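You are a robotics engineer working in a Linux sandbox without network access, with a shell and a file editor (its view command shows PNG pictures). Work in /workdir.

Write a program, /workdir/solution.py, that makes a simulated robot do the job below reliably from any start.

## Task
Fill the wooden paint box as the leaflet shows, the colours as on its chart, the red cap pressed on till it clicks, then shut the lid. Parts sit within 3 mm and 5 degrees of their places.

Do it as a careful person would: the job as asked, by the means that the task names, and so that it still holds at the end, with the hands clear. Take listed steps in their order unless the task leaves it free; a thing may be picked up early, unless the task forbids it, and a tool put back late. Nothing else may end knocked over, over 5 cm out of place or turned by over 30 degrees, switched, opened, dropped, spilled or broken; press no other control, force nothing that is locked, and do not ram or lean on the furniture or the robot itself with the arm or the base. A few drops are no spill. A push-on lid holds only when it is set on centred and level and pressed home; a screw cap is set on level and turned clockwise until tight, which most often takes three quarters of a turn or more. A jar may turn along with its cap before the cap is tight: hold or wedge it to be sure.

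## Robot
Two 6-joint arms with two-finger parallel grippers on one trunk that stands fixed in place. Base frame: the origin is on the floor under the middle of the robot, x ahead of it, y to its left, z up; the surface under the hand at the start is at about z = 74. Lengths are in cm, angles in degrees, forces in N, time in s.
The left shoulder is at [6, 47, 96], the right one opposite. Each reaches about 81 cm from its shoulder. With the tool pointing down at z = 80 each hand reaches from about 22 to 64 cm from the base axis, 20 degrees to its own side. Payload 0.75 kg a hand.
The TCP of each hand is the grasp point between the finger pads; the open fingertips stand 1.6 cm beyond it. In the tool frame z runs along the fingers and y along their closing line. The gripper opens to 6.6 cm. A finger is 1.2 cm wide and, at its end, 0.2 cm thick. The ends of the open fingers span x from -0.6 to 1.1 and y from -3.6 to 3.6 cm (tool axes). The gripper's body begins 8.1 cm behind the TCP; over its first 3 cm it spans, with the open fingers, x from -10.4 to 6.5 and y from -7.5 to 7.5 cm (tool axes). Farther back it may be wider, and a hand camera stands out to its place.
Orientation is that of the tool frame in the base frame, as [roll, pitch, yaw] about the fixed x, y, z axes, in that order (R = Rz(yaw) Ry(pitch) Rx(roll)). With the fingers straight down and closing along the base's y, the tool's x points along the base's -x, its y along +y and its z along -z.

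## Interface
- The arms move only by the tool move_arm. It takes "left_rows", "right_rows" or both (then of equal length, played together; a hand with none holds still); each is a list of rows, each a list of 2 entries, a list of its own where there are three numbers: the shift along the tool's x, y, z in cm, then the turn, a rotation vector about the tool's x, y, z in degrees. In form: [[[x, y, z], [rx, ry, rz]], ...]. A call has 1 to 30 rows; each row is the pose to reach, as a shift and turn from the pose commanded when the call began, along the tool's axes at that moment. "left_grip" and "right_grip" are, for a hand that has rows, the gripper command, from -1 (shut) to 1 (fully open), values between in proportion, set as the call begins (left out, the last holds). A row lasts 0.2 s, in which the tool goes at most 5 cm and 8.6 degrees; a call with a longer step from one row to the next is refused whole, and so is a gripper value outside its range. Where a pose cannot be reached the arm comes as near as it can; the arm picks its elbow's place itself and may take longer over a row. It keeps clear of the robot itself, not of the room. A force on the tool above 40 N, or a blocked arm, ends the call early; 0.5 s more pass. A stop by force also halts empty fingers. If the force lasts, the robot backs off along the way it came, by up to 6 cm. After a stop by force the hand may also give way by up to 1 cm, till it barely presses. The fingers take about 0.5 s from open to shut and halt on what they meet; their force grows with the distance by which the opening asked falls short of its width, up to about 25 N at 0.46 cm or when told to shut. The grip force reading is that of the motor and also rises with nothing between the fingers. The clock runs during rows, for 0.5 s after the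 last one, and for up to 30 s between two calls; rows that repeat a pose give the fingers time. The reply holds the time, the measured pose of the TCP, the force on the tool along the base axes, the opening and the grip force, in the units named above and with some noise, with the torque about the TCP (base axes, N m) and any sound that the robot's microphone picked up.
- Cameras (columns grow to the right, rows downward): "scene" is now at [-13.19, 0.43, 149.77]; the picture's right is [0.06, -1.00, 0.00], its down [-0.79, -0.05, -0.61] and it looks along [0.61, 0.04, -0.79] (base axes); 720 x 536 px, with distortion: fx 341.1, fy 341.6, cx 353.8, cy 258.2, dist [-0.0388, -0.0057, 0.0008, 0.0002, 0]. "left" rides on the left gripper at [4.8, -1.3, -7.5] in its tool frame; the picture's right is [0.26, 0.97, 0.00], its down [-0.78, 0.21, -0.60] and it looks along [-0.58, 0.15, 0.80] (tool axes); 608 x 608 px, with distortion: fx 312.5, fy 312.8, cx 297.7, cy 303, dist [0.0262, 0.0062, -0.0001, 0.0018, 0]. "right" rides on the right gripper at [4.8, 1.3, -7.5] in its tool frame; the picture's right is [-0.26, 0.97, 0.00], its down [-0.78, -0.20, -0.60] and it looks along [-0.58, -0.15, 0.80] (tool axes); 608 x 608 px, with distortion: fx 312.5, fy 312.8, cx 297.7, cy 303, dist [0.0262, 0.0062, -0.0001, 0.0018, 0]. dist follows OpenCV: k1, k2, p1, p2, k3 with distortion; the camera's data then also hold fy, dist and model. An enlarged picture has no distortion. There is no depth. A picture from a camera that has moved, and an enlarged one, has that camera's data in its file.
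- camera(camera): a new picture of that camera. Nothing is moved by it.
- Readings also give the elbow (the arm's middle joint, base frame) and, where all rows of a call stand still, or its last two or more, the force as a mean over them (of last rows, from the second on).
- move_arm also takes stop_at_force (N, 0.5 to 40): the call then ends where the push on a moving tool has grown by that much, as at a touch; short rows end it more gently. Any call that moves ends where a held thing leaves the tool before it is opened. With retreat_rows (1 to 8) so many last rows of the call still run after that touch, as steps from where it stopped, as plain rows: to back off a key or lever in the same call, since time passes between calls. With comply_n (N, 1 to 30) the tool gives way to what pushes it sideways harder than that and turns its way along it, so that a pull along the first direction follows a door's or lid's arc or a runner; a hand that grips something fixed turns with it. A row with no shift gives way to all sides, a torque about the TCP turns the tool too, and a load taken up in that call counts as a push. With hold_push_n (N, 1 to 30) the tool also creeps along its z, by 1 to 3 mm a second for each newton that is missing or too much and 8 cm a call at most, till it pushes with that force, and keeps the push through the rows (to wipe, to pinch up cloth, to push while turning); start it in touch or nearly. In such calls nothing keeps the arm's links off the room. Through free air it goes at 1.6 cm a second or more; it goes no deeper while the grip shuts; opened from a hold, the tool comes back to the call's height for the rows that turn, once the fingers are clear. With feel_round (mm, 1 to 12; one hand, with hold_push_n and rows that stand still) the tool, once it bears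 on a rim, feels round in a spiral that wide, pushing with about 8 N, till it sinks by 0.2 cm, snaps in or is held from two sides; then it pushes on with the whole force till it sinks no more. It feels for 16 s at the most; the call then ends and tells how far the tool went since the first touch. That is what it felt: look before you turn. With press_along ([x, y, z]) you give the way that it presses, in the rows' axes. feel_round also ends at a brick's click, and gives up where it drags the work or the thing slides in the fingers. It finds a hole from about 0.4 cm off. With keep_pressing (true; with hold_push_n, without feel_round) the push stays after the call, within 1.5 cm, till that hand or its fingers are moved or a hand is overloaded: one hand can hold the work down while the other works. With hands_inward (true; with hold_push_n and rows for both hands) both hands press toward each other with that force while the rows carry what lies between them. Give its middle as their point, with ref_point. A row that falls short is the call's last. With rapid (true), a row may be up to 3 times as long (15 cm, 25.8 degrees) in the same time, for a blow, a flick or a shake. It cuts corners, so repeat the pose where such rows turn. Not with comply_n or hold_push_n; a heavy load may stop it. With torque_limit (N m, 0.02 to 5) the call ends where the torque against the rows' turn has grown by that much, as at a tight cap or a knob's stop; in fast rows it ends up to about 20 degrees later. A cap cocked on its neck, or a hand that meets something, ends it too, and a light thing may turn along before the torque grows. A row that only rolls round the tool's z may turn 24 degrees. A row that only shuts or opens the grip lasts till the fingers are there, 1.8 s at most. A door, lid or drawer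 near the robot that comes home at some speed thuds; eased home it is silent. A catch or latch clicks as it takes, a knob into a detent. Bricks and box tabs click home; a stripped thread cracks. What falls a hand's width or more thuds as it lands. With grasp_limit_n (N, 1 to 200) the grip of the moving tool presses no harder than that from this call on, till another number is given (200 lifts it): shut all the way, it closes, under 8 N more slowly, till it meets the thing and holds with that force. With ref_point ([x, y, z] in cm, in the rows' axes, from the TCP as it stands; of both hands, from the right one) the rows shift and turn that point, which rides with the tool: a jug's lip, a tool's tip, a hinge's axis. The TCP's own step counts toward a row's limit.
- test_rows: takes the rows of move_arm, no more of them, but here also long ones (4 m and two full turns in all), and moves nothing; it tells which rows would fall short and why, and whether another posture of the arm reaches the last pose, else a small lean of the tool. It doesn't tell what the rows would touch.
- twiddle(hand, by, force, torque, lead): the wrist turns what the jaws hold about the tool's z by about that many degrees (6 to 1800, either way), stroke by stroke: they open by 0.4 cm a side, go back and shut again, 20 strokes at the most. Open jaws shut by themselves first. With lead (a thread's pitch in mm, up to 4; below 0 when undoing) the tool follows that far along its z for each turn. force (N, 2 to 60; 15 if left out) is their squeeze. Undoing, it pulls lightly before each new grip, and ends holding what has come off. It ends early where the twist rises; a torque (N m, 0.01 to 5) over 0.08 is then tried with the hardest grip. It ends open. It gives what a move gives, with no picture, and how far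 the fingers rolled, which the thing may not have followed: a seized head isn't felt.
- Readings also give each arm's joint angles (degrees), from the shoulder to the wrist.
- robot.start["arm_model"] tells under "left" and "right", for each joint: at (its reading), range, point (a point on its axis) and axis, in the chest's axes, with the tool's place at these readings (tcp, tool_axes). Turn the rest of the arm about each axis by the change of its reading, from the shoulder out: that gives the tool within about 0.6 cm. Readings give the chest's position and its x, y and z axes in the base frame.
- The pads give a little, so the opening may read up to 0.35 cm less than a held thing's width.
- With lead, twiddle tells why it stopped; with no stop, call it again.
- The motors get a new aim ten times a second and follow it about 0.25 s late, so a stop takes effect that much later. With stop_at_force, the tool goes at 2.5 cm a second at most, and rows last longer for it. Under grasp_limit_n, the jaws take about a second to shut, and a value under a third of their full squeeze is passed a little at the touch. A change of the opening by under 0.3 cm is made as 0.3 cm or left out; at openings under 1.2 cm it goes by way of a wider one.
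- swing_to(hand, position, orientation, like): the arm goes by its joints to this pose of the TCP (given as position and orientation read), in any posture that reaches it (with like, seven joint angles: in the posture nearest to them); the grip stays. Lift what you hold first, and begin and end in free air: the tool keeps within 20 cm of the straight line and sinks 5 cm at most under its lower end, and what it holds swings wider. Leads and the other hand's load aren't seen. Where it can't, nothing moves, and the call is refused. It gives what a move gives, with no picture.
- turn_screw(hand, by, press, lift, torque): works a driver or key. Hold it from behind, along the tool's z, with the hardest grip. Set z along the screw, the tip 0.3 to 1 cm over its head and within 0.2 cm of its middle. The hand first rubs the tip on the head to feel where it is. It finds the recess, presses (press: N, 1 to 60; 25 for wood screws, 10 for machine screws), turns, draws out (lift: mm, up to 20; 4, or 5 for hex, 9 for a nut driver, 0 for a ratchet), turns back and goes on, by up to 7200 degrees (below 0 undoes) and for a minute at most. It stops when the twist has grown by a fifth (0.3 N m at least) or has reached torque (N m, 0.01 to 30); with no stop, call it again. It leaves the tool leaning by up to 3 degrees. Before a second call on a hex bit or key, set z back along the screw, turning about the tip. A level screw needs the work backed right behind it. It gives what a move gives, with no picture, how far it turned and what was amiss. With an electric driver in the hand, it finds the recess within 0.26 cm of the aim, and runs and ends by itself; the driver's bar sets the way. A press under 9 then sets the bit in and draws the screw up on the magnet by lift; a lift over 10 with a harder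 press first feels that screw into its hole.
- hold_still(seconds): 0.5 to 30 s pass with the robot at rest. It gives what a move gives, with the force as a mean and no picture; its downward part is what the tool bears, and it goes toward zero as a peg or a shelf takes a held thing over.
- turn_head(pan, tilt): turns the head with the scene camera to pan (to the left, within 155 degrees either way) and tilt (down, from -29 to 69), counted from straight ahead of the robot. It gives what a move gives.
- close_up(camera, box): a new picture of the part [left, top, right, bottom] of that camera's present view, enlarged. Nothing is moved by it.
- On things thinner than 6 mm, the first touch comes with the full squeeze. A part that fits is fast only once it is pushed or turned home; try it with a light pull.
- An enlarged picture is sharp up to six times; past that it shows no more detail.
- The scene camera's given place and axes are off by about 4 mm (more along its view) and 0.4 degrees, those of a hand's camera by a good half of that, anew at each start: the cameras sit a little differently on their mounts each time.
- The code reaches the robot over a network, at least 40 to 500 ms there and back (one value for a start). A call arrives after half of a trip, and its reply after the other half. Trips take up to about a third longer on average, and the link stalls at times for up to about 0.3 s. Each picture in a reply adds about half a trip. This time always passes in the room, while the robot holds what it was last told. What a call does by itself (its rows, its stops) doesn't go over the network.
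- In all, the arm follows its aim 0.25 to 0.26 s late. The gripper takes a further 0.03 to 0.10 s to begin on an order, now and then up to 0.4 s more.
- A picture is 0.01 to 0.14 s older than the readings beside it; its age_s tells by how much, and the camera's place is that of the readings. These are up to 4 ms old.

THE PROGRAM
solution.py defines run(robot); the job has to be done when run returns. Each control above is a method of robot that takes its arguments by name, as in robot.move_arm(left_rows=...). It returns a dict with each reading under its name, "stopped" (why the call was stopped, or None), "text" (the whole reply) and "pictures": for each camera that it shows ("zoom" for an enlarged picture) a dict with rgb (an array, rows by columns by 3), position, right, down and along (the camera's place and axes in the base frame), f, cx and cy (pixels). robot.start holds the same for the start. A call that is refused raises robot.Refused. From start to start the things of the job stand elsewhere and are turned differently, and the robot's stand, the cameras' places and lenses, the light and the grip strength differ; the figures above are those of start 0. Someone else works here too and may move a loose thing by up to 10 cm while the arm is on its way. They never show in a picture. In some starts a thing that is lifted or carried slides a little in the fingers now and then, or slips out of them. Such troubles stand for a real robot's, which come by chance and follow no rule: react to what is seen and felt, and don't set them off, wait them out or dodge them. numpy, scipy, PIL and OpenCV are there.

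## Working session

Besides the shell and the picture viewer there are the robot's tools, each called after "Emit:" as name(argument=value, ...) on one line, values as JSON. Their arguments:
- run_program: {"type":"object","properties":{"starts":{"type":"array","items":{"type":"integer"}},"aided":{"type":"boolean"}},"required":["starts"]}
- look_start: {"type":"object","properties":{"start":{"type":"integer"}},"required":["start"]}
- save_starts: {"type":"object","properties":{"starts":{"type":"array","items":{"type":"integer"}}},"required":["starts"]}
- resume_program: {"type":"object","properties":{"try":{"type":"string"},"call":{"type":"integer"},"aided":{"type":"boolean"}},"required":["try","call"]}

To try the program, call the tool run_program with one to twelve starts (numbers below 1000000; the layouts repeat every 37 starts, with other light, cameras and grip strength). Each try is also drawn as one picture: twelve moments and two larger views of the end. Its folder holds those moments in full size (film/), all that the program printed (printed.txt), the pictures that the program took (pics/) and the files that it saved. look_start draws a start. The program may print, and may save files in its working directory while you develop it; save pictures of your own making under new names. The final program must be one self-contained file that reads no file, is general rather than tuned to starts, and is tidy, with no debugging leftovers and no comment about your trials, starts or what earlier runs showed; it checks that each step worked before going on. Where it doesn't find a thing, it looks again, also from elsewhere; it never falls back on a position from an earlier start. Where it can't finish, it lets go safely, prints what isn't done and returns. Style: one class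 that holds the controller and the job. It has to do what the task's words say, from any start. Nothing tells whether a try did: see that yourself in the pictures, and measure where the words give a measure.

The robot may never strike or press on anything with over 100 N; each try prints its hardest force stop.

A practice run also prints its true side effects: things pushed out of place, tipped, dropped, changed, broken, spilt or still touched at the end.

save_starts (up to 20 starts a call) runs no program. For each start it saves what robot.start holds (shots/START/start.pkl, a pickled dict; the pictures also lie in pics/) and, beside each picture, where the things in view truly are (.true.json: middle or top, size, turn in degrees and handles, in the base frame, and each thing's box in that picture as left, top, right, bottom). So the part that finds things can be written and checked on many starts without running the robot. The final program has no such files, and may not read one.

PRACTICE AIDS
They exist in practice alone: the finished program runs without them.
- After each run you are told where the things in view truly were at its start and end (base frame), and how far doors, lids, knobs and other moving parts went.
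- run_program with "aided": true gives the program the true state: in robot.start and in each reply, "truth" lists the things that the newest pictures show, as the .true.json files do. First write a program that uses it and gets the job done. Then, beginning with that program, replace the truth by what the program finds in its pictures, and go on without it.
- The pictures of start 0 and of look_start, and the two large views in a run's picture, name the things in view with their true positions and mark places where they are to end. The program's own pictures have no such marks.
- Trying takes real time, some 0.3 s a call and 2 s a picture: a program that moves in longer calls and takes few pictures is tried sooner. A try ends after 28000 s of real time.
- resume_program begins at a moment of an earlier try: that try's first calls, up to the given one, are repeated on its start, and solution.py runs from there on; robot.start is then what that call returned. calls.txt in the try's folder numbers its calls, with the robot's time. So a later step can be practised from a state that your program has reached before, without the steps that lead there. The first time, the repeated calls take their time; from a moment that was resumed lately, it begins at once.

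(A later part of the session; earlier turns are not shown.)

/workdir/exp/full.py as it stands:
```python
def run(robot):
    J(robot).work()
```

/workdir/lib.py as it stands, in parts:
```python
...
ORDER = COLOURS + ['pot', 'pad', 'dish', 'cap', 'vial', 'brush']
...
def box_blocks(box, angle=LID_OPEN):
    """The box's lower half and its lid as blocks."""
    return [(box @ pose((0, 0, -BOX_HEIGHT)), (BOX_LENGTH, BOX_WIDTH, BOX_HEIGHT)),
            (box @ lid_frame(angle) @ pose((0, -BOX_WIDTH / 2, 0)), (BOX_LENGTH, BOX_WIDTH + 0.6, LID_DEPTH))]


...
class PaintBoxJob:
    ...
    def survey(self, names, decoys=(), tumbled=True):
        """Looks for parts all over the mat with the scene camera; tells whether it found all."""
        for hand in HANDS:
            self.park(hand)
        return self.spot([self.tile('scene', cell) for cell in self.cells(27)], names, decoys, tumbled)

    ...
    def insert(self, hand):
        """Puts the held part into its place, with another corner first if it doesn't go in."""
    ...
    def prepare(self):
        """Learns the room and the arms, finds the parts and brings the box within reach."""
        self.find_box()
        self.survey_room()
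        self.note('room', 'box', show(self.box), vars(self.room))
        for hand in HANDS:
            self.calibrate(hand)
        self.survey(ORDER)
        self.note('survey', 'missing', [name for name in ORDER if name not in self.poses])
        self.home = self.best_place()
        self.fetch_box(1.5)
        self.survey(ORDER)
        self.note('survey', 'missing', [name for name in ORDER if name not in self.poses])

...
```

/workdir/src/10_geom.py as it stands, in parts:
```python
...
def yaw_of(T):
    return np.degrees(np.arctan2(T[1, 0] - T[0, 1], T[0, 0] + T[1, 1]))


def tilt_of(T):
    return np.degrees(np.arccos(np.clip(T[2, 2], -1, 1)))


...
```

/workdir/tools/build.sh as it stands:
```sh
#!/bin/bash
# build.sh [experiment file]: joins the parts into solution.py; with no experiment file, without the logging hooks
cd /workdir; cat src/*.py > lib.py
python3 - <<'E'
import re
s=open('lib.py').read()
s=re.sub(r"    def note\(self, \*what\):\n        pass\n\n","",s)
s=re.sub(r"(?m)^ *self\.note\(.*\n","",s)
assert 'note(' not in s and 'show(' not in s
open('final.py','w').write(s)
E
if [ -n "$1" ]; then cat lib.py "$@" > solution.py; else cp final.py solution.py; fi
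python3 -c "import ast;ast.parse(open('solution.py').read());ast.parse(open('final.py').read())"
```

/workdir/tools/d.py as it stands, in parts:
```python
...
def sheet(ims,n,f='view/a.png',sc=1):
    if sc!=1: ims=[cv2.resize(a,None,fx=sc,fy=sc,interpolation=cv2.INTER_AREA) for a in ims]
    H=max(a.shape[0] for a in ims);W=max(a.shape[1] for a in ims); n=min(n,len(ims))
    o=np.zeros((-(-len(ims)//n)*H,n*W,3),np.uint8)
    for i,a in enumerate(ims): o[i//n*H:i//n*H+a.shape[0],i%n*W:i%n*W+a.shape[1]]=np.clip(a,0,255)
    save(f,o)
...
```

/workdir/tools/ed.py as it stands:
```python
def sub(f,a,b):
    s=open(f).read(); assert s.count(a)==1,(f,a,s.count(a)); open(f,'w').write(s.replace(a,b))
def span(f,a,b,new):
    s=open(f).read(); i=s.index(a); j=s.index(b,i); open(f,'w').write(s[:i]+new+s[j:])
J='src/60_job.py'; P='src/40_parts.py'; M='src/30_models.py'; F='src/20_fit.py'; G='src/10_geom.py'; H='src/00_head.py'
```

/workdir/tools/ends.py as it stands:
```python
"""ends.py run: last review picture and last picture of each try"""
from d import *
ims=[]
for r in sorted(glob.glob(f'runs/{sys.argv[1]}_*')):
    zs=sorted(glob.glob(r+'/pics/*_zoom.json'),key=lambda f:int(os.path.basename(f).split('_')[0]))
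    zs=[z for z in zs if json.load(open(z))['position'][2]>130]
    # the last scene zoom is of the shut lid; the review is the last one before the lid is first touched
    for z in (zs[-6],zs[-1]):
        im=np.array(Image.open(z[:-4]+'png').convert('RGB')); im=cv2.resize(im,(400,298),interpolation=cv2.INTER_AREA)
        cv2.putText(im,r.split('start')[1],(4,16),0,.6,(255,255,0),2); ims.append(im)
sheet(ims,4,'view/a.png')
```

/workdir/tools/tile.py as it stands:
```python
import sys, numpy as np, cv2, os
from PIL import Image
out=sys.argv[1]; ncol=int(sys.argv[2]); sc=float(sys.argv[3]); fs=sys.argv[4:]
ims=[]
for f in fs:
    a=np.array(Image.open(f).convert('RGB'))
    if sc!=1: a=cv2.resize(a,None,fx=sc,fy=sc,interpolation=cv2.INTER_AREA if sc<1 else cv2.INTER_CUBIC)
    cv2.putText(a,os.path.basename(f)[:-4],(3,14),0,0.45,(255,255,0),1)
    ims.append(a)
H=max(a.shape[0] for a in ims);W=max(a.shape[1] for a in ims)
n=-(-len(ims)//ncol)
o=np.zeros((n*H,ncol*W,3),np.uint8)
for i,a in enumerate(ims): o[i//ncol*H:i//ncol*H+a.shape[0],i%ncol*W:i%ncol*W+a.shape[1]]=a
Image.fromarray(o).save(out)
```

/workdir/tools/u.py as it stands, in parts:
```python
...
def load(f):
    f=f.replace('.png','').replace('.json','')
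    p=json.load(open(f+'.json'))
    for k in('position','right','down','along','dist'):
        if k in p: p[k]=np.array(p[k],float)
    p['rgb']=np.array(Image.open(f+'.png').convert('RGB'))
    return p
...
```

View /workdir/view/a.png

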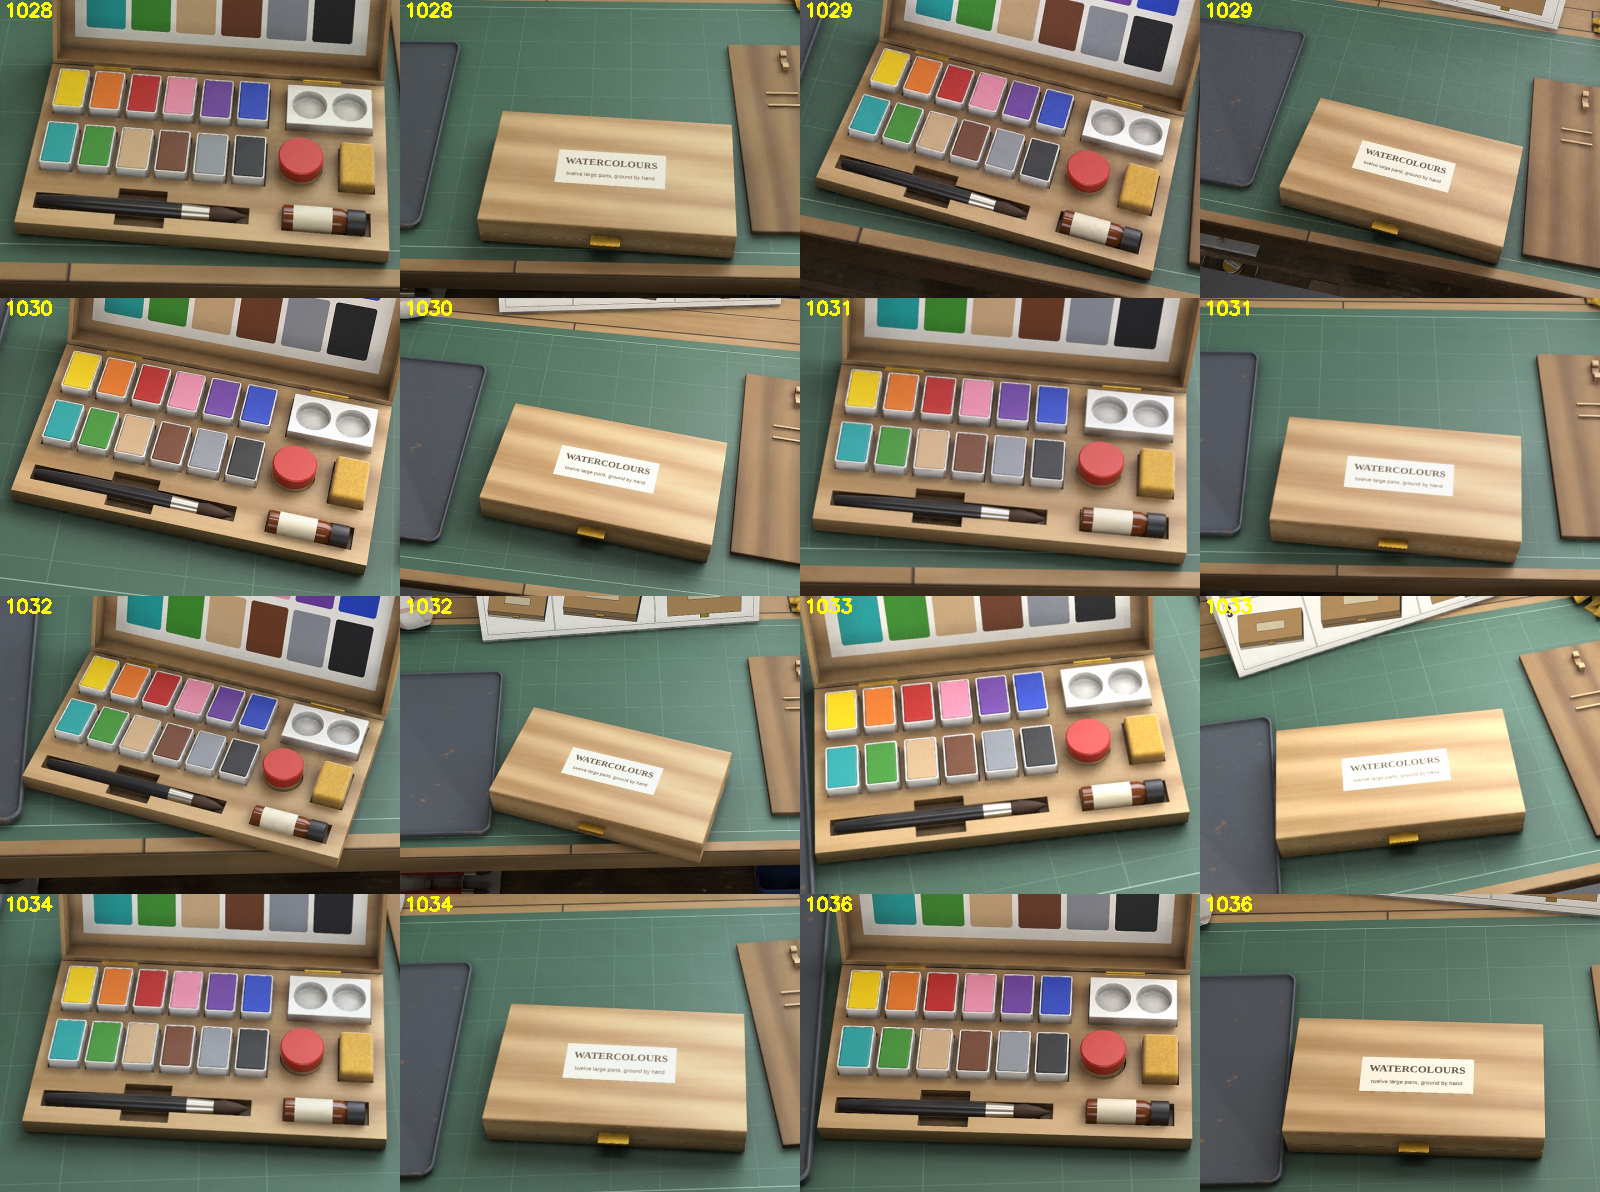

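```bash
cd /workdir && ls runs/045_start1031/state_* | head -30 | tr '\n' ' '; grep -E "merit|survey" runs/045_start1031/log.txt | cut -c1-150 | head -24; tail -5 runs/045_start1036/log.txt | cut -c1-150; python3 - <<'E'
import sys; sys.path.insert(0,'tools')
from d import *
np.set_printoptions(precision=1,suppress=True)
st=pickle.load(open(glob.glob('runs/045_start1031/state_*_teal.pkl')[0],'rb'))
for n,T in st['poses'].items(): print(n,T[:3,3],round(yaw_of(T)),round(tilt_of(T)))
print(st['box'][:3,3],st['refuted'])
ims=[]
for r in ('045_start1036','045_start1034'):
    zs=sorted(glob.glob('runs/'+r+'/pics/*_zoom.png'),key=lambda f:int(os.path.basename(f).split('_')[0]))
    ims.append(np.array(Image.open(zs[-1]).convert('RGB')))
sheet(ims,2)
E
ls runs/045_start1036 | grep -v -E "^n[0-9]|^state"
```

```text
runs/045_start1031/state_1024_brush.pkl runs/045_start1031/state_119_ready.pkl runs/045_start1031/state_151_yellow.pkl runs/045_start1031/state_204_orange.pkl runs/045_start1031/state_256_red.pkl runs/045_start1031/state_335_pink.pkl runs/045_start1031/state_387_purple.pkl runs/045_start1031/state_441_blue.pkl runs/045_start1031/state_473_teal.pkl runs/045_start1031/state_638_green.pkl runs/045_start1031/state_669_beige.pkl runs/045_start1031/state_695_brown.pkl runs/045_start1031/state_722_grey.pkl runs/045_start1031/state_777_black.pkl runs/045_start1031/state_804_pot.pkl runs/045_start1031/state_859_pad.pkl runs/045_start1031/state_888_dish.pkl runs/045_start1031/state_922_green.pkl runs/045_start1031/state_956_cap.pkl runs/045_start1031/state_989_vial.pkl  177.4 #85 merit brush 0.67 [ 64.31 -34.28  75.12] tilt 0 | -0.00 [43.6  12.67 75.09] tilt 0 | -0.01 [49.56 11.82 74.97] tilt 0 |
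 177.4 #85 merit pad 0.63 [57.86 -6.38 75.5 ] tilt 0 | 0.62 [52.11 -6.19 75.5 ] tilt 0 | 0.60 [54.99 -6.29 75.5 ] tilt 0 |
 177.4 #85 merit brush 0.67 [ 64.31 -34.28  75.12] tilt 0 | -0.00 [43.6  12.67 75.09] tilt 0 | -0.01 [49.56 11.82 74.97] tilt 0 |
 177.4 #85 survey missing []
 259.2 #119 merit brush 0.67 [ 64.31 -34.29  75.12] tilt 0 | 0.05 [ 40.05 -22.55  75.18] tilt 6 | 0.04 [ 38.02 -25.37  75.08] tilt 0 |
 259.2 #119 merit pad 0.62 [ 55.35 -45.48  75.46] tilt 0 | 0.50 [50.09  2.32 75.44] tilt 2 | 0.47 [53.62 42.19 75.37] tilt 9 |
 259.2 #119 survey missing []
 842.4 #476 merit black 0.66 [55.47 21.94 75.34] tilt 0 | 0.41 [43.29 23.2  75.33] tilt 0 | 0.29 [62.16 16.15 75.53] tilt 0 |
 942.5 #517 merit black 0.70 [55.49 21.97 75.33] tilt 0 | 0.41 [43.3  23.23 75.32] tilt 0 | 0.34 [62.2  16.17 75.5 ] tilt 0 |
1006.9 #536 merit black 0.67 [55.47 21.96 75.34] tilt 0 | 0.41 [43.3  23.23 75.32] tilt 0 | 0.29 [62.16 16.16 75.54] tilt 0 |
1074.0 #559 merit black 0.67 [55.47 21.96 75.34] tilt 0 | 0.41 [43.3  23.23 75.33] tilt 0 | 0.29 [62.16 16.16 75.54] tilt 0 |
1140.5 #579 merit black 0.67 [55.47 21.96 75.34] tilt 0 | 0.41 [43.3  23.23 75.32] tilt 0 | 0.29 [62.16 16.16 75.54] tilt 0 |
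1208.3 #601 merit black 0.66 [55.49 22.   75.34] tilt 0 | 0.37 [43.32 23.28 75.34] tilt 0 | 0.32 [62.2  16.19 75.5 ] tilt 0 |
1273.7 #621 merit black 0.67 [55.48 21.99 75.35] tilt 0 | 0.39 [43.32 23.28 75.33] tilt 0 | 0.32 [62.2  16.19 75.5 ] tilt 0 |
1605.1 #807 merit pad 0.39 [38.36  6.43 75.48] tilt 0 | 0.36 [44.29  2.57 75.46] tilt 0 | 0.26 [40.73  6.2  75.42] tilt 0 |
1605.1 #815 merit pad 0.56 [ 55.36 -45.49  75.45] tilt 0 | 0.48 [53.62 42.19 75.37] tilt 9 | 0.46 [63.27 42.16 75.48] tilt 12 |
1618.9 #818 merit pad 0.20 [39.35  6.7  75.45] tilt 0 | 0.16 [40.64  4.75 75.43] tilt 0 |
1618.9 #818 merit pad 0.43 [43.58  2.61 75.49] tilt 34 | 0.35 [43.56  2.39 75.35] tilt 15 | 0.26 [40.85  4.78 75.85] tilt 87 |
1626.8 #827 merit pad 0.61 [ 55.35 -45.49  75.45] tilt 0 | 0.48 [53.62 42.19 75.37] tilt 9 | 0.46 [63.27 42.16 75.48] tilt 12 |
1056.9 #680 lid left [ 0.45 -0.13  0.04] [-0.1  0.2 -0. ] 3.19
1059.5 #681 lid left [ 0.21 -0.11 -0.17] [-0.   0.3 -0. ] 3.19
1061.2 #682 lid left [-0.03 -0.11 -0.54] [-0.1 -0.3 -0.3] 3.19
1070.8 #690 box lid [ 0.08 -0.47  0.75] [-0.  -0.   0.1] met 0.84 n 598  
1070.8 #690 lid angle 0.0035387791998355332 [38.96  2.87 76.2 ] [ -0.  -0. -94.]
brown [43.3 23.2 74.5] 109 0
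green [48.7 16.1 74.5] 91 0
black [44.3 34.2 74.5] 135 0
beige [62.3 16.2 74.5] 95 0
grey [55.4 21.9 74.5] 97 0
vial [ 57.5 -29.9  74.5] -90 0
cap [ 44.6 -44.6  74.6] 0 15
dish [ 50.  -36.1  74.5] 131 0
pot [ 38.9 -29.6  74.5] 0 0
brush [ 64.3 -34.3  74.5] -91 0
pad [44.2 -0.  75.7] 83 30
[43.3 -8.6 75.7] []
calls.txt
film
film.png
log.txt
moves.pkl
notes.pkl
pics
printed.txt
solution.py
```

View /workdir/view/a.png

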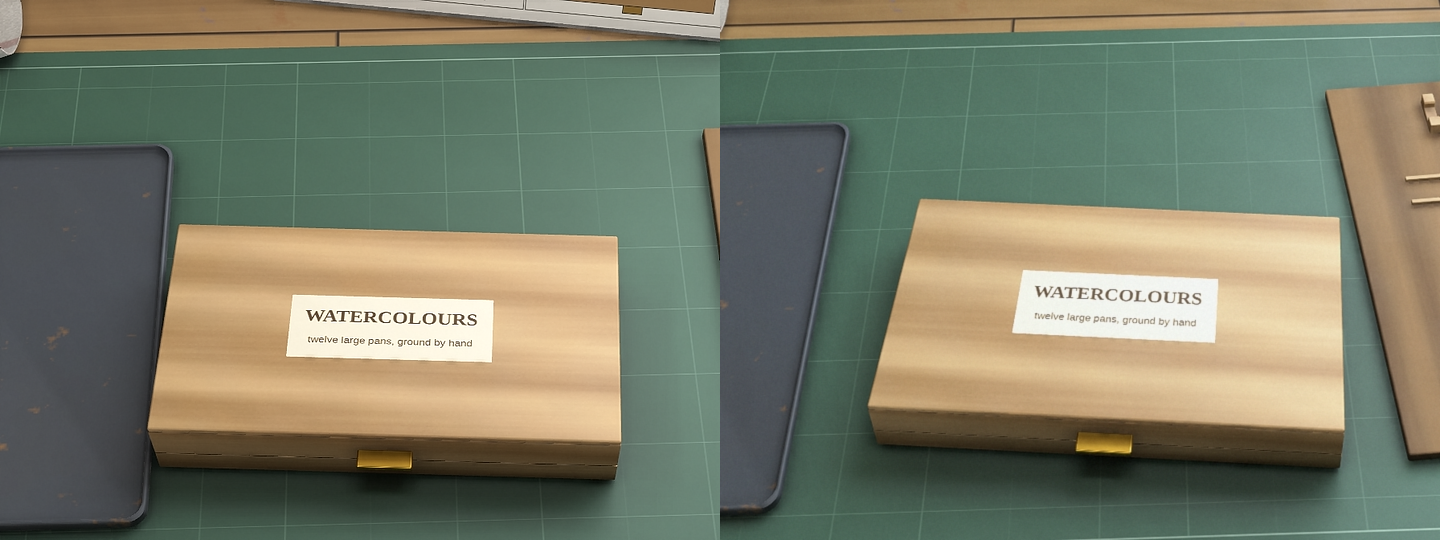

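```bash
cd /workdir && for s in 1030 1032 1034 1036; do grep -B2 -A3 "not where" runs/045_start$s/log.txt | grep -v merit | cut -c1-140; done; grep -B3 -A3 "STOP" runs/045_start1032/log.txt | cut -c1-210
```

```text
 808.6 #441 PLAN black left az 0 lean -7 cost 1.1 stage None
 818.1 #444 sight black [1.34 1.39 0.44] [  0.2  -0.8 -95.7] met 0.49 n 178 disc 0.09 
 818.1 #444 ERR black the black is not where it was
 824.0 #447 PLAN black left az 0 lean -7 cost 1.2 stage None
 833.0 #450 sight black [-0.12 -0.14 -0.1 ] [ 0.1  0.2 -0.2] met 0.81 n 310 disc 0.03 
 836.9 #453 sight black [-0.01  0.02  0.02] [ 0.1  0.2 -0. ] met 0.66 n 254 disc 0.03 
 625.1 #382 PLAN green left az 0 lean -7 cost 2.2 stage None
 631.9 #385 sight green [1.91 0.11 1.85] [126.4 125.5   3.2] met 0.44 n 97 disc 0.29 tilt 178
 631.9 #385 ERR green the green is not where it was
 638.2 #388 PLAN green left az 0 lean -7 cost 1.9 stage None
 561.2 #356 PLAN beige left az 0 lean -0 cost 0.5 stage None
 566.9 #359 sight beige [2.08 1.98 1.96] [ 122.1 -131.3    2.4] met 0.38 n 64 disc 0.29 tilt 178
 566.9 #359 ERR beige the beige is not where it was
 573.2 #362 PLAN beige left az 0 lean -0 cost 0.3 stage None
 582.3 #365 sight beige [-0.16 -0.26 -0.13] [-0.4  1.3  0.5] met 0.80 n 308 disc 0.01 
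 509.3 #310 PLAN green left az 0 lean -0 cost 0.3 stage None
 515.7 #313 sight green [-1.23 -0.07  1.26] [-126.9    0.7  127.6] met 0.21 n 51 disc 0.23 tilt 90
 515.7 #313 ERR green the green is not where it was
 521.8 #316 PLAN green left az 0 lean -0 cost 0.3 stage None
 529.9 #319 sight green [ 0.12 -0.12 -0.08] [-0.6  1.2  0.3] met 0.79 n 306 disc 0.08 
 180.9 #92 stroke left [ 0.3  -1.53  1.14] [ 0.3  -0.95 -0.38] 3.3 15
 183.4 #94 slide left 2 lag 1.1 [-0.58 -0.35  0.4  -0.16 -0.12 -0.11] [-0.09 -0.12  0.21  0.11 -0.29 -0.06] 3.26 [14.1, -14.7, -2.9] [-0.21 -0.62  0.28] [ 0.4 -0.   0.3]
 184.4 #95 slide left 4 lag 0.8 [-0.38 -0.06 -0.15 -0.56  0.04  1.33] [-0.38 -0.29  0.41  0.03 -0.35 -0.12] 3.43 [13.3, -11.0, -2.1] [ 0.03 -0.53  0.13] [0.5 0.  1.2]
 186.0 #96 STOP move_arm stopped in row 2 (left hand): the held thing left the tool; the commanded pose is now the measured one
 186.0 #96 TEXT stopped in row 2 (left hand): the held thing left the tool; the commanded pose is now the measured one
 186.0 #96 slide left 6 lag 0.8 [ 0.36  0.63 -0.3   0.36  0.43 -0.48] [-0.57 -0.32  0.34 -0.25 -0.33  0.55] 0.0 [5.5, -5.6, -0.7] [-0.42  0.49 -0.44] [-0.4 -0.7 -0.5]
 196.0 #102 got box [51.67  0.68 75.7 ] [  -0.    -0.  -154.7] [49.    0.93 75.7 ] [  -0.   -0. -110.]
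```

```bash
cd /workdir && python3 - <<'E'
import sys; sys.path.insert(0,'tools')
from ed import *
s=open(J).read(); assert s.count("        self.survey(ORDER)\n")==2
open(J,'w').write(s.replace("        self.survey(ORDER)\n","        self.survey(ORDER, decoys=box_blocks(self.box)[:1])\n"))
E
tools/build.sh exp/common.py exp/full.py
```

```text
(no output)
```

Emit:
run_program(starts=[2252,2243,2225,2235,2236,2223,2254,2229,2238,2222])

```text
start 2252: the program ran to its end; ended at 1397 s after 868 calls; force stops 0; side effects: none; picture: runs/046_start2252/film.png
truly, at the start (base frame, cm): wooden paint box middle [53.2, -7.1, 74.8], turned 178.0 degrees; yellow paint pan middle [42.2, 16.2, 75.2], turned -92.0 degrees; orange paint pan middle [62.8, 22.0, 75.2], turned -90.0 degrees; red paint pan middle [56.0, 16.2, 75.2], turned -88.0 degrees; pink paint pan middle [56.9, 34.4, 74.8], turned 180.0 degrees; purple paint pan middle [55.9, 27.8, 75.2], turned -95.0 degrees; blue paint pan middle [64.2, 33.9, 74.8], turned -96.0 degrees; teal paint pan middle [50.0, 21.4, 75.2], turned -73.0 degrees; green paint pan middle [49.1, 16.2, 75.2], turned -90.0 degrees; beige paint pan middle [62.9, 16.2, 75.2], turned -86.0 degrees; brown paint pan middle [43.7, 23.3, 75.2], turned -71.0 degrees; grey paint pan middle [55.9, 22.0, 75.2], turned -83.0 degrees; black paint pan middle [45.1, 34.5, 74.8], turned -45.0 degrees; mixing dish middle [49.8, -36.0, 75.6], turned -49.0 degrees; lifting pad middle [55.8, -45.8, 75.3], turned 122.0 degrees; water pot middle [38.8, -29.4, 75.8], turned -179.0 degrees
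truly, at the end (base frame, cm): wooden paint box middle [43.1, -9.1, 74.8], turned -96.0 degrees; yellow paint pan middle [48.7, 1.8, 75.7], turned -96.0 degrees; orange paint pan middle [48.4, -1.1, 75.7], turned -96.0 degrees; red paint pan middle [48.1, -4.0, 75.7], turned -96.0 degrees; pink paint pan middle [47.7, -6.9, 75.7], turned -95.0 degrees; purple paint pan middle [47.5, -9.8, 75.7], turned -96.0 degrees; blue paint pan middle [47.2, -12.7, 75.7], turned -96.0 degrees; teal paint pan middle [43.3, 2.2, 75.7], turned -96.0 degrees; green paint pan middle [43.1, -0.6, 75.7], turned -96.0 degrees; brown paint pan middle [42.5, -6.4, 75.7], turned -96.0 degrees; grey paint pan middle [42.2, -9.3, 75.7], turned -96.0 degrees; black paint pan middle [42.0, -12.2, 75.7], turned 84.0 degrees; sundries board middle [52.8, -34.3, 74.8], turned -91.0 degrees; blue sieve middle [63.5, -62.7, 75.5], turned -120.0 degrees
The paint box is filled and shut.

start 2243: the program ran to its end; ended at 1356 s after 755 calls; force stops 0; side effects: none; picture: runs/046_start2243/film.png
truly, at the start (base frame, cm): wooden paint box middle [49.1, -6.3, 74.8], turned -73.0 degrees; yellow paint pan middle [32.2, 16.2, 75.2], turned -92.0 degrees; orange paint pan middle [45.8, 22.1, 75.2], turned 159.0 degrees; red paint pan middle [46.0, 16.2, 75.2], turned -88.0 degrees; pink paint pan middle [32.2, 22.0, 75.2], turned -93.0 degrees; purple paint pan middle [46.0, 27.8, 75.2], turned -95.0 degrees; blue paint pan middle [44.6, 34.5, 74.8], turned -70.0 degrees; teal paint pan middle [30.7, 34.1, 74.8], turned -3.0 degrees; green paint pan middle [39.1, 16.2, 75.2], turned -90.0 degrees; beige paint pan middle [52.9, 16.2, 75.2], turned -86.0 degrees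; brown paint pan middle [52.8, 28.8, 75.2], turned -12.0 degrees; grey paint pan middle [38.8, 26.5, 75.2], turned 134.0 degrees; black paint pan middle [26.2, 29.1, 74.8], turned -7.0 degrees; mixing dish middle [43.5, -40.5, 75.6], turned 101.0 degrees; lifting pad middle [25.7, -31.0, 75.3], turned -171.0 degrees; water pot middle [35.1, -44.9, 75.5], turned -146.0 degrees
truly, at the end (base frame, cm): wooden paint box middle [39.1, -1.8, 74.8], turned -97.0 degrees; yellow paint pan middle [44.9, 8.9, 75.7], turned 83.0 degrees; orange paint pan middle [44.5, 5.9, 75.7], turned -97.0 degrees; red paint pan middle [44.1, 3.1, 75.7], turned -97.0 degrees; pink paint pan middle [43.8, 0.2, 75.7], turned 83.0 degrees; purple paint pan middle [43.4, -2.7, 75.7], turned -97.0 degrees; blue paint pan middle [43.0, -5.6, 75.7], turned 83.0 degrees; teal paint pan middle [39.6, 9.5, 75.7], turned 82.0 degrees; green paint pan middle [39.3, 6.7, 75.7], turned 83.0 degrees; beige paint pan middle [38.9, 3.7, 75.7], turned -98.0 degrees; brown paint pan middle [38.5, 0.9, 75.7], turned -97.0 degrees; grey paint pan middle [38.2, -2.0, 75.7], turned -97.0 degrees; black paint pan middle [37.8, -4.8, 75.7], turned 83.0 degrees; mixing dish middle [42.3, -11.4, 75.7], turned -97.0 degrees; water pot cap middle [37.3, -8.6, 76.7], turned 172.0 degrees; blue sieve middle [53.5, -62.7, 75.5], turned -120.0 degrees
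The paint box is filled and shut.

start 2225: the program ran to its end; ended at 1262 s after 792 calls; force stops 0; side effects: none; picture: runs/046_start2225/film.png
truly, at the start (base frame, cm): wooden paint box middle [53.2, -5.0, 74.8], turned 17.0 degrees; yellow paint pan middle [45.0, 20.1, 75.2], turned -89.0 degrees; orange paint pan middle [60.0, 39.2, 74.8], turned 178.0 degrees; red paint pan middle [58.8, 20.7, 75.2], turned -85.0 degrees; pink paint pan middle [37.2, 39.2, 74.8], turned -18.0 degrees; purple paint pan middle [68.2, 39.6, 74.8], turned -156.0 degrees; blue paint pan middle [65.2, 32.6, 75.2], turned -83.0 degrees; teal paint pan middle [51.7, 26.2, 75.2], turned -85.0 degrees; green paint pan middle [51.9, 20.4, 75.2], turned -87.0 degrees; beige paint pan middle [65.7, 21.0, 75.2], turned -83.0 degrees; brown paint pan middle [51.4, 32.0, 75.2], turned -87.0 degrees; grey paint pan middle [58.6, 26.5, 75.2], turned -81.0 degrees; black paint pan middle [57.5, 31.5, 75.2], turned 34.0 degrees; mixing dish middle [50.0, -25.0, 75.6], turned -90.0 degrees; lifting pad middle [38.3, -35.1, 75.7], turned 22.0 degrees; water pot middle [55.4, -32.6, 75.8], turned 0.0 degrees
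truly, at the end (base frame, cm): wooden paint box middle [43.5, -0.9, 74.8], turned -97.0 degrees; yellow paint pan middle [49.3, 9.8, 75.7], turned -97.0 degrees; orange paint pan middle [48.9, 6.9, 75.7], turned -97.0 degrees; red paint pan middle [48.6, 4.0, 75.7], turned -97.0 degrees; pink paint pan middle [48.2, 1.1, 75.7], turned 83.0 degrees; purple paint pan middle [47.8, -1.7, 75.7], turned 82.0 degrees; blue paint pan middle [47.5, -4.6, 75.7], turned -97.0 degrees; teal paint pan middle [44.0, 10.5, 75.7], turned -98.0 degrees; green paint pan middle [43.6, 7.6, 75.7], turned -98.0 degrees; beige paint pan middle [43.2, 4.7, 75.7], turned -97.0 degrees; brown paint pan middle [42.9, 1.9, 75.7], turned -97.0 degrees; grey paint pan middle [42.5, -1.0, 75.7], turned -97.0 degrees; black paint pan middle [42.2, -3.9, 75.7], turned -98.0 degrees; mixing dish middle [46.7, -10.5, 75.7], turned 83.0 degrees
The paint box is filled and shut.

start 2235: the program ran to its end; ended at 1215 s after 770 calls; force stops 0; side effects: none; picture: runs/046_start2235/film.png
truly, at the start (base frame, cm): wooden paint box middle [50.1, -6.3, 74.8], turned 168.0 degrees; yellow paint pan middle [29.5, 14.3, 75.2], turned -91.0 degrees; orange paint pan middle [50.1, 20.3, 75.2], turned -89.0 degrees; red paint pan middle [43.3, 14.5, 75.2], turned -87.0 degrees; pink paint pan middle [29.4, 20.1, 75.2], turned -92.0 degrees; purple paint pan middle [39.7, 26.1, 75.2], turned -36.0 degrees; blue paint pan middle [50.2, 34.0, 74.8], turned -108.0 degrees; teal paint pan middle [36.3, 20.2, 75.2], turned -87.0 degrees; green paint pan middle [36.4, 14.4, 75.2], turned -89.0 degrees; beige paint pan middle [50.2, 14.6, 75.2], turned -85.0 degrees; brown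 paint pan middle [34.2, 25.6, 75.2], turned 6.0 degrees; grey paint pan middle [43.2, 20.3, 75.2], turned -83.0 degrees; black paint pan middle [50.8, 25.5, 75.2], turned -159.0 degrees; mixing dish middle [34.7, -49.1, 74.8], turned -83.0 degrees; lifting pad middle [45.2, -34.1, 75.7], turned 12.0 degrees; water pot middle [30.0, -31.8, 75.5], turned 99.0 degrees
truly, at the end (base frame, cm): wooden paint box middle [38.3, -3.9, 74.8], turned -96.0 degrees; yellow paint pan middle [43.8, 7.0, 75.7], turned 84.0 degrees; orange paint pan middle [43.5, 4.0, 75.7], turned -96.0 degrees; red paint pan middle [43.2, 1.1, 75.7], turned -96.0 degrees; pink paint pan middle [42.9, -1.7, 75.7], turned 84.0 degrees; purple paint pan middle [42.6, -4.6, 75.7], turned 84.0 degrees; blue paint pan middle [42.3, -7.5, 75.7], turned -95.0 degrees; teal paint pan middle [38.5, 7.5, 75.7], turned 84.0 degrees; green paint pan middle [38.2, 4.6, 75.7], turned 84.0 degrees; beige paint pan middle [37.9, 1.7, 75.7], turned -96.0 degrees; brown paint pan middle [37.6, -1.2, 75.7], turned 84.0 degrees; grey paint pan middle [37.3, -4.1, 75.7], turned 84.0 degrees; black paint pan middle [37.1, -6.9, 75.7], turned 84.0 degrees; mixing dish middle [41.8, -13.3, 75.7], turned 84.0 degrees; blue sieve middle [53.5, -62.7, 75.5], turned -120.0 degrees; red sieve middle [53.5, -73.5, 75.5], turned -69.0 degrees
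The paint box is filled and shut.

start 2236: the program ran to its end; ended at 1286 s after 829 calls; force stops 0; side effects: none; picture: runs/046_start2236/film.png
truly, at the start (base frame, cm): wooden paint box middle [58.3, -2.2, 74.8], turned 6.0 degrees; yellow paint pan middle [42.2, 21.2, 75.2], turned -92.0 degrees; orange paint pan middle [63.1, 39.4, 74.8], turned -85.0 degrees; red paint pan middle [56.0, 21.2, 75.2], turned -88.0 degrees; pink paint pan middle [55.2, 32.9, 75.2], turned -96.0 degrees; purple paint pan middle [48.3, 32.4, 75.2], turned 100.0 degrees; blue paint pan middle [62.8, 32.8, 75.2], turned -86.0 degrees; teal paint pan middle [39.0, 39.5, 74.8], turned 35.0 degrees; green paint pan middle [49.1, 21.2, 75.2], turned -90.0 degrees; beige paint pan middle [62.9, 21.2, 75.2], turned -86.0 degrees; brown paint pan middle [53.8, 39.3, 74.8], turned 155.0 degrees; grey paint pan middle [60.4, 26.3, 75.2], turned -127.0 degrees; black paint pan middle [45.1, 25.8, 75.2], turned -174.0 degrees; mixing dish middle [41.6, -39.5, 75.4], turned -89.0 degrees; lifting pad middle [49.8, -31.0, 75.7], turned 5.0 degrees; water pot middle [43.9, -23.7, 75.8], turned -3.0 degrees
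truly, at the end (base frame, cm): wooden paint box middle [42.6, 1.2, 74.8], turned -93.0 degrees; yellow paint pan middle [47.6, 12.2, 75.7], turned 87.0 degrees; orange paint pan middle [47.4, 9.3, 75.7], turned -93.0 degrees; red paint pan middle [47.2, 6.4, 75.7], turned -93.0 degrees; pink paint pan middle [47.1, 3.5, 75.7], turned -93.0 degrees; purple paint pan middle [46.9, 0.6, 75.7], turned 87.0 degrees; blue paint pan middle [46.7, -2.3, 75.7], turned -93.0 degrees; teal paint pan middle [42.3, 12.5, 75.7], turned -93.0 degrees; green paint pan middle [42.1, 9.6, 75.7], turned -94.0 degrees; beige paint pan middle [42.0, 6.7, 75.7], turned -94.0 degrees; brown paint pan middle [41.8, 3.8, 75.7], turned 87.0 degrees; grey paint pan middle [41.7, 1.0, 75.7], turned 86.0 degrees; black paint pan middle [41.4, -1.9, 75.7], turned -93.0 degrees; mixing dish middle [46.4, -8.1, 75.7], turned -94.0 degrees; water pot cap middle [41.2, -5.8, 76.7], turned 9.0 degrees
The paint box is filled and shut.

start 2223: the program ran to its end; ended at 1216 s after 754 calls; force stops 0; side effects: none; picture: runs/046_start2223/film.png
truly, at the start (base frame, cm): wooden paint box middle [49.5, 9.3, 74.8], turned -18.0 degrees; yellow paint pan middle [37.1, 31.2, 75.2], turned -92.0 degrees; orange paint pan middle [60.1, 35.9, 75.2], turned 177.0 degrees; red paint pan middle [50.9, 31.2, 75.2], turned -88.0 degrees; pink paint pan middle [34.6, 48.9, 74.8], turned 102.0 degrees; purple paint pan middle [41.8, 36.8, 75.2], turned -106.0 degrees; blue paint pan middle [62.9, 49.2, 74.8], turned 58.0 degrees; teal paint pan middle [48.7, 36.6, 75.2], turned 130.0 degrees; green paint pan middle [44.0, 31.2, 75.2], turned -90.0 degrees; beige paint pan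 middle [57.8, 31.2, 75.2], turned -86.0 degrees; brown paint pan middle [43.7, 45.1, 75.2], turned 91.0 degrees; grey paint pan middle [49.7, 49.5, 74.8], turned 13.0 degrees; black paint pan middle [37.2, 42.8, 75.2], turned -94.0 degrees; mixing dish middle [38.9, -19.4, 75.6], turned 65.0 degrees; lifting pad middle [51.4, -25.5, 75.7], turned -91.0 degrees; water pot middle [46.9, -18.0, 75.8], turned 159.0 degrees
truly, at the end (base frame, cm): wooden paint box middle [39.6, 8.9, 74.8], turned -95.0 degrees; yellow paint pan middle [44.9, 19.8, 75.7], turned 85.0 degrees; orange paint pan middle [44.6, 16.9, 75.7], turned -95.0 degrees; red paint pan middle [44.4, 14.0, 75.7], turned -95.0 degrees; pink paint pan middle [44.1, 11.1, 75.7], turned -95.0 degrees; purple paint pan middle [43.9, 8.2, 75.7], turned 85.0 degrees; blue paint pan middle [43.6, 5.4, 75.7], turned -95.0 degrees; teal paint pan middle [39.6, 20.3, 75.7], turned -95.0 degrees; green paint pan middle [39.4, 17.4, 75.7], turned -95.0 degrees; beige paint pan middle [39.1, 14.5, 75.7], turned -95.0 degrees; brown paint pan middle [38.9, 11.6, 75.7], turned -95.0 degrees; grey paint pan middle [38.6, 8.7, 75.7], turned 85.0 degrees; black paint pan middle [38.4, 5.8, 75.7], turned 85.0 degrees; mixing dish middle [43.2, -0.5, 75.7], turned 85.0 degrees; water pot cap middle [38.1, 2.0, 76.7], turned 171.0 degrees; drying tray middle [47.5, 37.0, 74.4], turned -90.0 degrees
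The paint box is filled and shut.

start 2254: the program ran to its end; ended at 1237 s after 827 calls; force stops 0; side effects: none; picture: runs/046_start2254/film.png
truly, at the start (base frame, cm): wooden paint box middle [37.9, -10.7, 74.8], turned -91.0 degrees; yellow paint pan middle [29.0, 10.0, 75.2], turned -95.0 degrees; orange paint pan middle [42.0, 29.4, 74.8], turned -35.0 degrees; red paint pan middle [42.8, 9.2, 75.2], turned -91.0 degrees; pink paint pan middle [29.3, 15.8, 75.2], turned -96.0 degrees; purple paint pan middle [43.4, 20.8, 75.2], turned -98.0 degrees; blue paint pan middle [50.3, 20.4, 75.2], turned -89.0 degrees; teal paint pan middle [38.2, 15.0, 75.2], turned -145.0 degrees; green paint pan middle [35.9, 9.6, 75.2], turned -93.0 degrees; beige paint pan middle [49.7, 8.9, 75.2], turned -89.0 degrees; brown paint pan middle [34.9, 21.8, 75.2], turned 175.0 degrees; grey paint pan middle [49.3, 29.1, 74.8], turned -79.0 degrees; black paint pan middle [28.7, 23.1, 75.2], turned -162.0 degrees; mixing dish middle [45.9, -50.7, 75.3], turned -173.0 degrees; lifting pad middle [43.9, -44.7, 75.7], turned 130.0 degrees; water pot middle [28.1, -50.1, 75.5], turned 78.0 degrees
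truly, at the end (base frame, cm): wooden paint box middle [38.7, -9.1, 74.8], turned -93.0 degrees; yellow paint pan middle [43.7, 2.0, 75.7], turned 87.0 degrees; orange paint pan middle [43.6, -0.9, 75.7], turned 87.0 degrees; red paint pan middle [43.4, -3.8, 75.7], turned -93.0 degrees; pink paint pan middle [43.2, -6.7, 75.7], turned 87.0 degrees; purple paint pan middle [43.0, -9.6, 75.7], turned -93.0 degrees; teal paint pan middle [38.4, 2.3, 75.7], turned 87.0 degrees; green paint pan middle [38.2, -0.6, 75.7], turned -94.0 degrees; brown paint pan middle [37.9, -6.4, 75.7], turned -94.0 degrees; grey paint pan middle [37.8, -9.3, 75.7], turned -93.0 degrees; black paint pan middle [37.6, -12.2, 75.7], turned -94.0 degrees; sundries board middle [42.2, -38.9, 74.8], turned -89.0 degrees; blue sieve middle [53.5, -67.7, 75.5], turned -120.0 degrees; red sieve middle [53.5, -78.5, 75.5], turned -69.0 degrees
The paint box is filled and shut.

start 2229: the program ran to its end; ended at 1406 s after 888 calls; force stops 0; side effects: none; picture: runs/046_start2229/film.png
truly, at the start (base frame, cm): wooden paint box middle [49.5, -14.6, 74.8], turned 16.0 degrees; yellow paint pan middle [32.6, 9.0, 75.2], turned -92.0 degrees; orange paint pan middle [56.6, 29.3, 74.8], turned -126.0 degrees; red paint pan middle [46.4, 9.1, 75.2], turned -87.0 degrees; pink paint pan middle [32.6, 14.8, 75.2], turned -93.0 degrees; purple paint pan middle [54.0, 14.7, 75.2], turned -41.0 degrees; blue paint pan middle [36.2, 22.6, 75.2], turned 76.0 degrees; teal paint pan middle [38.7, 16.2, 75.2], turned 79.0 degrees; green paint pan middle [39.5, 9.0, 75.2], turned -90.0 degrees; beige paint pan middle [53.3, 9.1, 75.2], turned -85.0 degrees; brown paint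 pan middle [42.6, 22.1, 75.2], turned 49.0 degrees; grey paint pan middle [46.4, 14.9, 75.2], turned -83.0 degrees; black paint pan middle [27.4, 29.5, 74.8], turned -161.0 degrees; mixing dish middle [42.6, -53.9, 74.8], turned -17.0 degrees; lifting pad middle [46.2, -43.8, 75.7], turned -57.0 degrees; water pot middle [30.9, -43.7, 75.8], turned -44.0 degrees
truly, at the end (base frame, cm): wooden paint box middle [39.6, -9.6, 74.8], turned -96.0 degrees; orange paint pan middle [44.8, -1.7, 75.7], turned -96.0 degrees; red paint pan middle [44.5, -4.6, 75.7], turned -96.0 degrees; pink paint pan middle [44.2, -7.5, 75.7], turned 84.0 degrees; purple paint pan middle [43.9, -10.4, 75.7], turned -96.0 degrees; blue paint pan middle [43.6, -13.3, 75.7], turned -96.0 degrees; teal paint pan middle [39.9, 1.7, 75.7], turned 84.0 degrees; green paint pan middle [39.6, -1.2, 75.7], turned -95.0 degrees; beige paint pan middle [39.3, -4.0, 75.7], turned -96.0 degrees; brown paint pan middle [39.0, -6.9, 75.7], turned -96.0 degrees; grey paint pan middle [38.7, -9.9, 75.7], turned -96.0 degrees; black paint pan middle [38.4, -12.7, 75.7], turned 85.0 degrees; sundries board middle [42.6, -39.0, 74.8], turned -90.0 degrees; blue sieve middle [53.5, -67.7, 75.5], turned -120.0 degrees; red sieve middle [53.5, -78.5, 75.5], turned -69.0 degrees
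The paint box is filled and shut.

start 2238: the program ran to its end; ended at 1169 s after 717 calls; force stops 0; side effects: none; picture: runs/046_start2238/film.png
truly, at the start (base frame, cm): wooden paint box middle [40.5, 4.4, 74.8], turned -103.0 degrees; yellow paint pan middle [32.1, 26.2, 75.2], turned -92.0 degrees; orange paint pan middle [41.0, 32.0, 75.2], turned 171.0 degrees; red paint pan middle [45.9, 26.2, 75.2], turned -88.0 degrees; pink paint pan middle [30.1, 36.3, 75.2], turned 19.0 degrees; purple paint pan middle [45.9, 37.8, 75.2], turned -95.0 degrees; blue paint pan middle [54.9, 35.5, 75.2], turned 19.0 degrees; teal paint pan middle [29.4, 44.5, 74.8], turned 121.0 degrees; green paint pan middle [39.0, 26.2, 75.2], turned -90.0 degrees; beige paint pan middle [52.8, 26.2, 75.2], turned -86.0 degrees; brown paint pan middle [48.7, 44.6, 74.8], turned -60.0 degrees; grey paint pan middle [45.9, 32.0, 75.2], turned -83.0 degrees; black paint pan middle [40.2, 38.4, 75.2], turned 173.0 degrees; mixing dish middle [47.1, -28.2, 75.6], turned -179.0 degrees; lifting pad middle [47.2, -38.2, 74.9], turned -57.0 degrees; water pot middle [37.8, -31.9, 75.8], turned -55.0 degrees
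truly, at the end (base frame, cm): wooden paint box middle [40.1, 1.9, 74.8], turned -95.0 degrees; yellow paint pan middle [45.6, 12.7, 75.7], turned 85.0 degrees; orange paint pan middle [45.3, 9.8, 75.7], turned 85.0 degrees; red paint pan middle [45.0, 7.0, 75.7], turned -95.0 degrees; pink paint pan middle [44.8, 4.1, 75.7], turned 85.0 degrees; purple paint pan middle [44.5, 1.2, 75.7], turned 85.0 degrees; blue paint pan middle [44.2, -1.7, 75.7], turned -95.0 degrees; teal paint pan middle [40.3, 13.3, 75.7], turned -95.0 degrees; green paint pan middle [40.0, 10.4, 75.7], turned 85.0 degrees; beige paint pan middle [39.8, 7.5, 75.7], turned -95.0 degrees; brown paint pan middle [39.5, 4.6, 75.7], turned 85.0 degrees; grey paint pan middle [39.2, 1.7, 75.7], turned -96.0 degrees; black paint pan middle [39.0, -1.2, 75.7], turned -96.0 degrees; mixing dish middle [43.7, -7.5, 75.7], turned -95.0 degrees; blue sieve middle [53.5, -52.7, 75.5], turned -120.0 degrees; red sieve middle [53.5, -63.5, 75.5], turned -69.0 degrees
Trying again: the grey slipped out of the fingers.
The paint box is filled and shut.

start 2222: the program ran to its end; ended at 1383 s after 789 calls; force stops 0; side effects: none; picture: runs/046_start2222/film.png
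truly, at the start (base frame, cm): wooden paint box middle [42.6, -1.0, 74.8], turned -114.0 degrees; yellow paint pan middle [37.2, 21.2, 75.2], turned -92.0 degrees; orange paint pan middle [57.8, 27.0, 75.2], turned -90.0 degrees; red paint pan middle [51.0, 21.2, 75.2], turned -88.0 degrees; pink paint pan middle [39.0, 27.9, 75.2], turned -163.0 degrees; purple paint pan middle [51.1, 39.1, 74.8], turned -81.0 degrees; blue paint pan middle [57.8, 32.8, 75.2], turned -86.0 degrees; teal paint pan middle [44.0, 27.0, 75.2], turned -88.0 degrees; green paint pan middle [44.1, 21.2, 75.2], turned -90.0 degrees; beige paint pan middle [57.9, 21.2, 75.2], turned -86.0 degrees; brown paint pan middle [37.4, 39.4, 74.8], turned -61.0 degrees; grey paint pan middle [51.0, 30.4, 75.2], turned 59.0 degrees; black paint pan middle [44.3, 39.2, 74.8], turned -71.0 degrees; mixing dish middle [31.7, -39.5, 75.3], turned 94.0 degrees; lifting pad middle [36.6, -27.7, 75.7], turned 31.0 degrees; water pot middle [49.6, -40.0, 75.5], turned -122.0 degrees
truly, at the end (base frame, cm): wooden paint box middle [39.3, 0.8, 74.8], turned -100.0 degrees; yellow paint pan middle [45.5, 11.2, 75.7], turned 80.0 degrees; orange paint pan middle [45.0, 8.3, 75.7], turned 80.0 degrees; red paint pan middle [44.5, 5.4, 75.7], turned -100.0 degrees; pink paint pan middle [44.0, 2.6, 75.7], turned -100.0 degrees; purple paint pan middle [43.5, -0.3, 75.7], turned -100.0 degrees; blue paint pan middle [43.0, -3.1, 75.7], turned -100.0 degrees; teal paint pan middle [40.3, 12.1, 75.7], turned -100.0 degrees; green paint pan middle [39.8, 9.2, 75.7], turned -100.0 degrees; beige paint pan middle [39.3, 6.3, 75.7], turned -100.0 degrees; brown paint pan middle [38.8, 3.5, 75.7], turned 80.0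 degrees; grey paint pan middle [38.4, 0.6, 75.7], turned -100.0 degrees; black paint pan middle [37.8, -2.2, 75.7], turned 80.0 degrees; mixing dish middle [42.0, -8.9, 75.7], turned -100.0 degrees; water pot cap middle [37.2, -6.0, 76.7], turned -28.0 degrees; blue sieve middle [58.5, -57.7, 75.5], turned -120.0 degrees
Trying again: the pot slipped out of the fingers.
Trying again: the dish slipped out of the fingers.
Trying again: the dish slipped out of the fingers.
The paint box is filled and shut.
```

```bash
cd /workdir; python3 tools/ends.py 046 && python3 tools/tile.py view/a.png 1 0.85 view/a.png; for r in runs/046_*; do echo == $r; grep -E "STOP|SOUND" $r/log.txt | cut -c1-130; done; grep -B3 -A4 "ERR" runs/046_start2222/log.txt | grep -v merit| cut -c1-130
```

```text
== runs/046_start2222
 874.6 #508 STOP move_arm stopped in row 5 (right hand): the held thing left the tool; the commanded pose is now the measured one
1008.2 #586 STOP move_arm stopped in row 11 (right hand): the held thing left the tool; the commanded pose is now the measured one
1036.3 #602 STOP move_arm stopped in row 4 (right hand): the held thing left the tool; the commanded pose is now the measured one
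1172.2 #670 SOUND heard: snap
== runs/046_start2223
1018.7 #637 SOUND heard: snap
== runs/046_start2225
 171.0 #74 STOP move_arm stopped in row 2 (right hand): the held thing left the tool; the commanded pose is now the measured one
1068.5 #677 SOUND heard: snap
== runs/046_start2229
1180.4 #749 SOUND heard: snap
== runs/046_start2235
1022.4 #655 SOUND heard: snap
== runs/046_start2236
1086.8 #708 SOUND heard: snap
== runs/046_start2238
 687.0 #415 STOP move_arm stopped in row 3 (left hand): the held thing left the tool; the commanded pose is now the measured one
 970.2 #601 SOUND heard: snap
== runs/046_start2243
1129.5 #636 SOUND heard: snap
== runs/046_start2252
1205.1 #757 SOUND heard: snap
== runs/046_start2254
1053.4 #708 SOUND heard: snap
 869.1 #505 grip pot [-0.01  0.02 -0.04] [-0.1 -0.   0.2]
 874.6 #508 STOP move_arm stopped in row 5 (right hand): the held thing left the tool; the commanded pose is now the measured one
 874.6 #508 TEXT stopped in row 5 (right hand): the held thing left the tool; the commanded pose is now the measured one
 874.6 #508 ERR pot the pot slipped out of the fingers
 880.9 #512 PLAN pot right az 210 lean -0 cost 0.2 stage None
 893.2 #515 sight pot [0.42 0.13 0.48] [ 0.1  0.2 -0. ] met 0.77 n 365 disc 0.10 
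 897.2 #518 sight pot [-0.02  0.   -0.01] [ 0.1 -0.1 -0. ] met 0.72 n 336 disc 0.09 
 900.7 #520 grip pot [-0.03 -0.03 -0.  ] [-0.2 -0.1 -0.2]
--
1001.4 #583 grip dish [-0.11 -0.08 -0.03] [ 0.1 -0.1 -0.2]
1008.2 #586 STOP move_arm stopped in row 11 (right hand): the held thing left the tool; the commanded pose is now the measured one
1008.2 #586 TEXT stopped in row 11 (right hand): the held thing left the tool; the commanded pose is now the measured one
1008.2 #586 ERR dish the dish slipped out of the fingers
1014.0 #590 PLAN dish right az 180 lean 7 cost 2.8 stage None
1024.0 #593 sight dish [0.02 0.08 0.09] [-0.1 -0.2 -0.1] met 0.87 n 409 disc 0.07 tilt 9
1027.5 #596 sight dish [0.02 0.02 0.02] [-0.1 -0.1  0. ] met 0.81 n 379 disc 0.08 tilt 9
1032.6 #600 grip dish [-0.07 -0.   -0.05] [-0.1 -0.2  0.2]
1036.3 #602 STOP move_arm stopped in row 4 (right hand): the held thing left the tool; the commanded pose is now the measured one
1036.3 #602 TEXT stopped in row 4 (right hand): the held thing left the tool; the commanded pose is now the measured one
1036.3 #602 ERR dish the dish slipped out of the fingers
1043.4 #607 PLAN dish right az 180 lean 7 cost 3.9 stage None
1053.3 #610 sight dish [0.06 0.1  0.1 ] [-0.2 -0.3 -0.1] met 0.86 n 404 disc 0.07 tilt 10
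1056.4 #613 sight dish [-0.02 -0.    0.01] [-0.1 -0.1  0. ] met 0.80 n 376 disc 0.07 tilt 10
1061.9 #617 grip dish [-0.04 -0.02 -0.07] [-0.1  0.   0.1]
```

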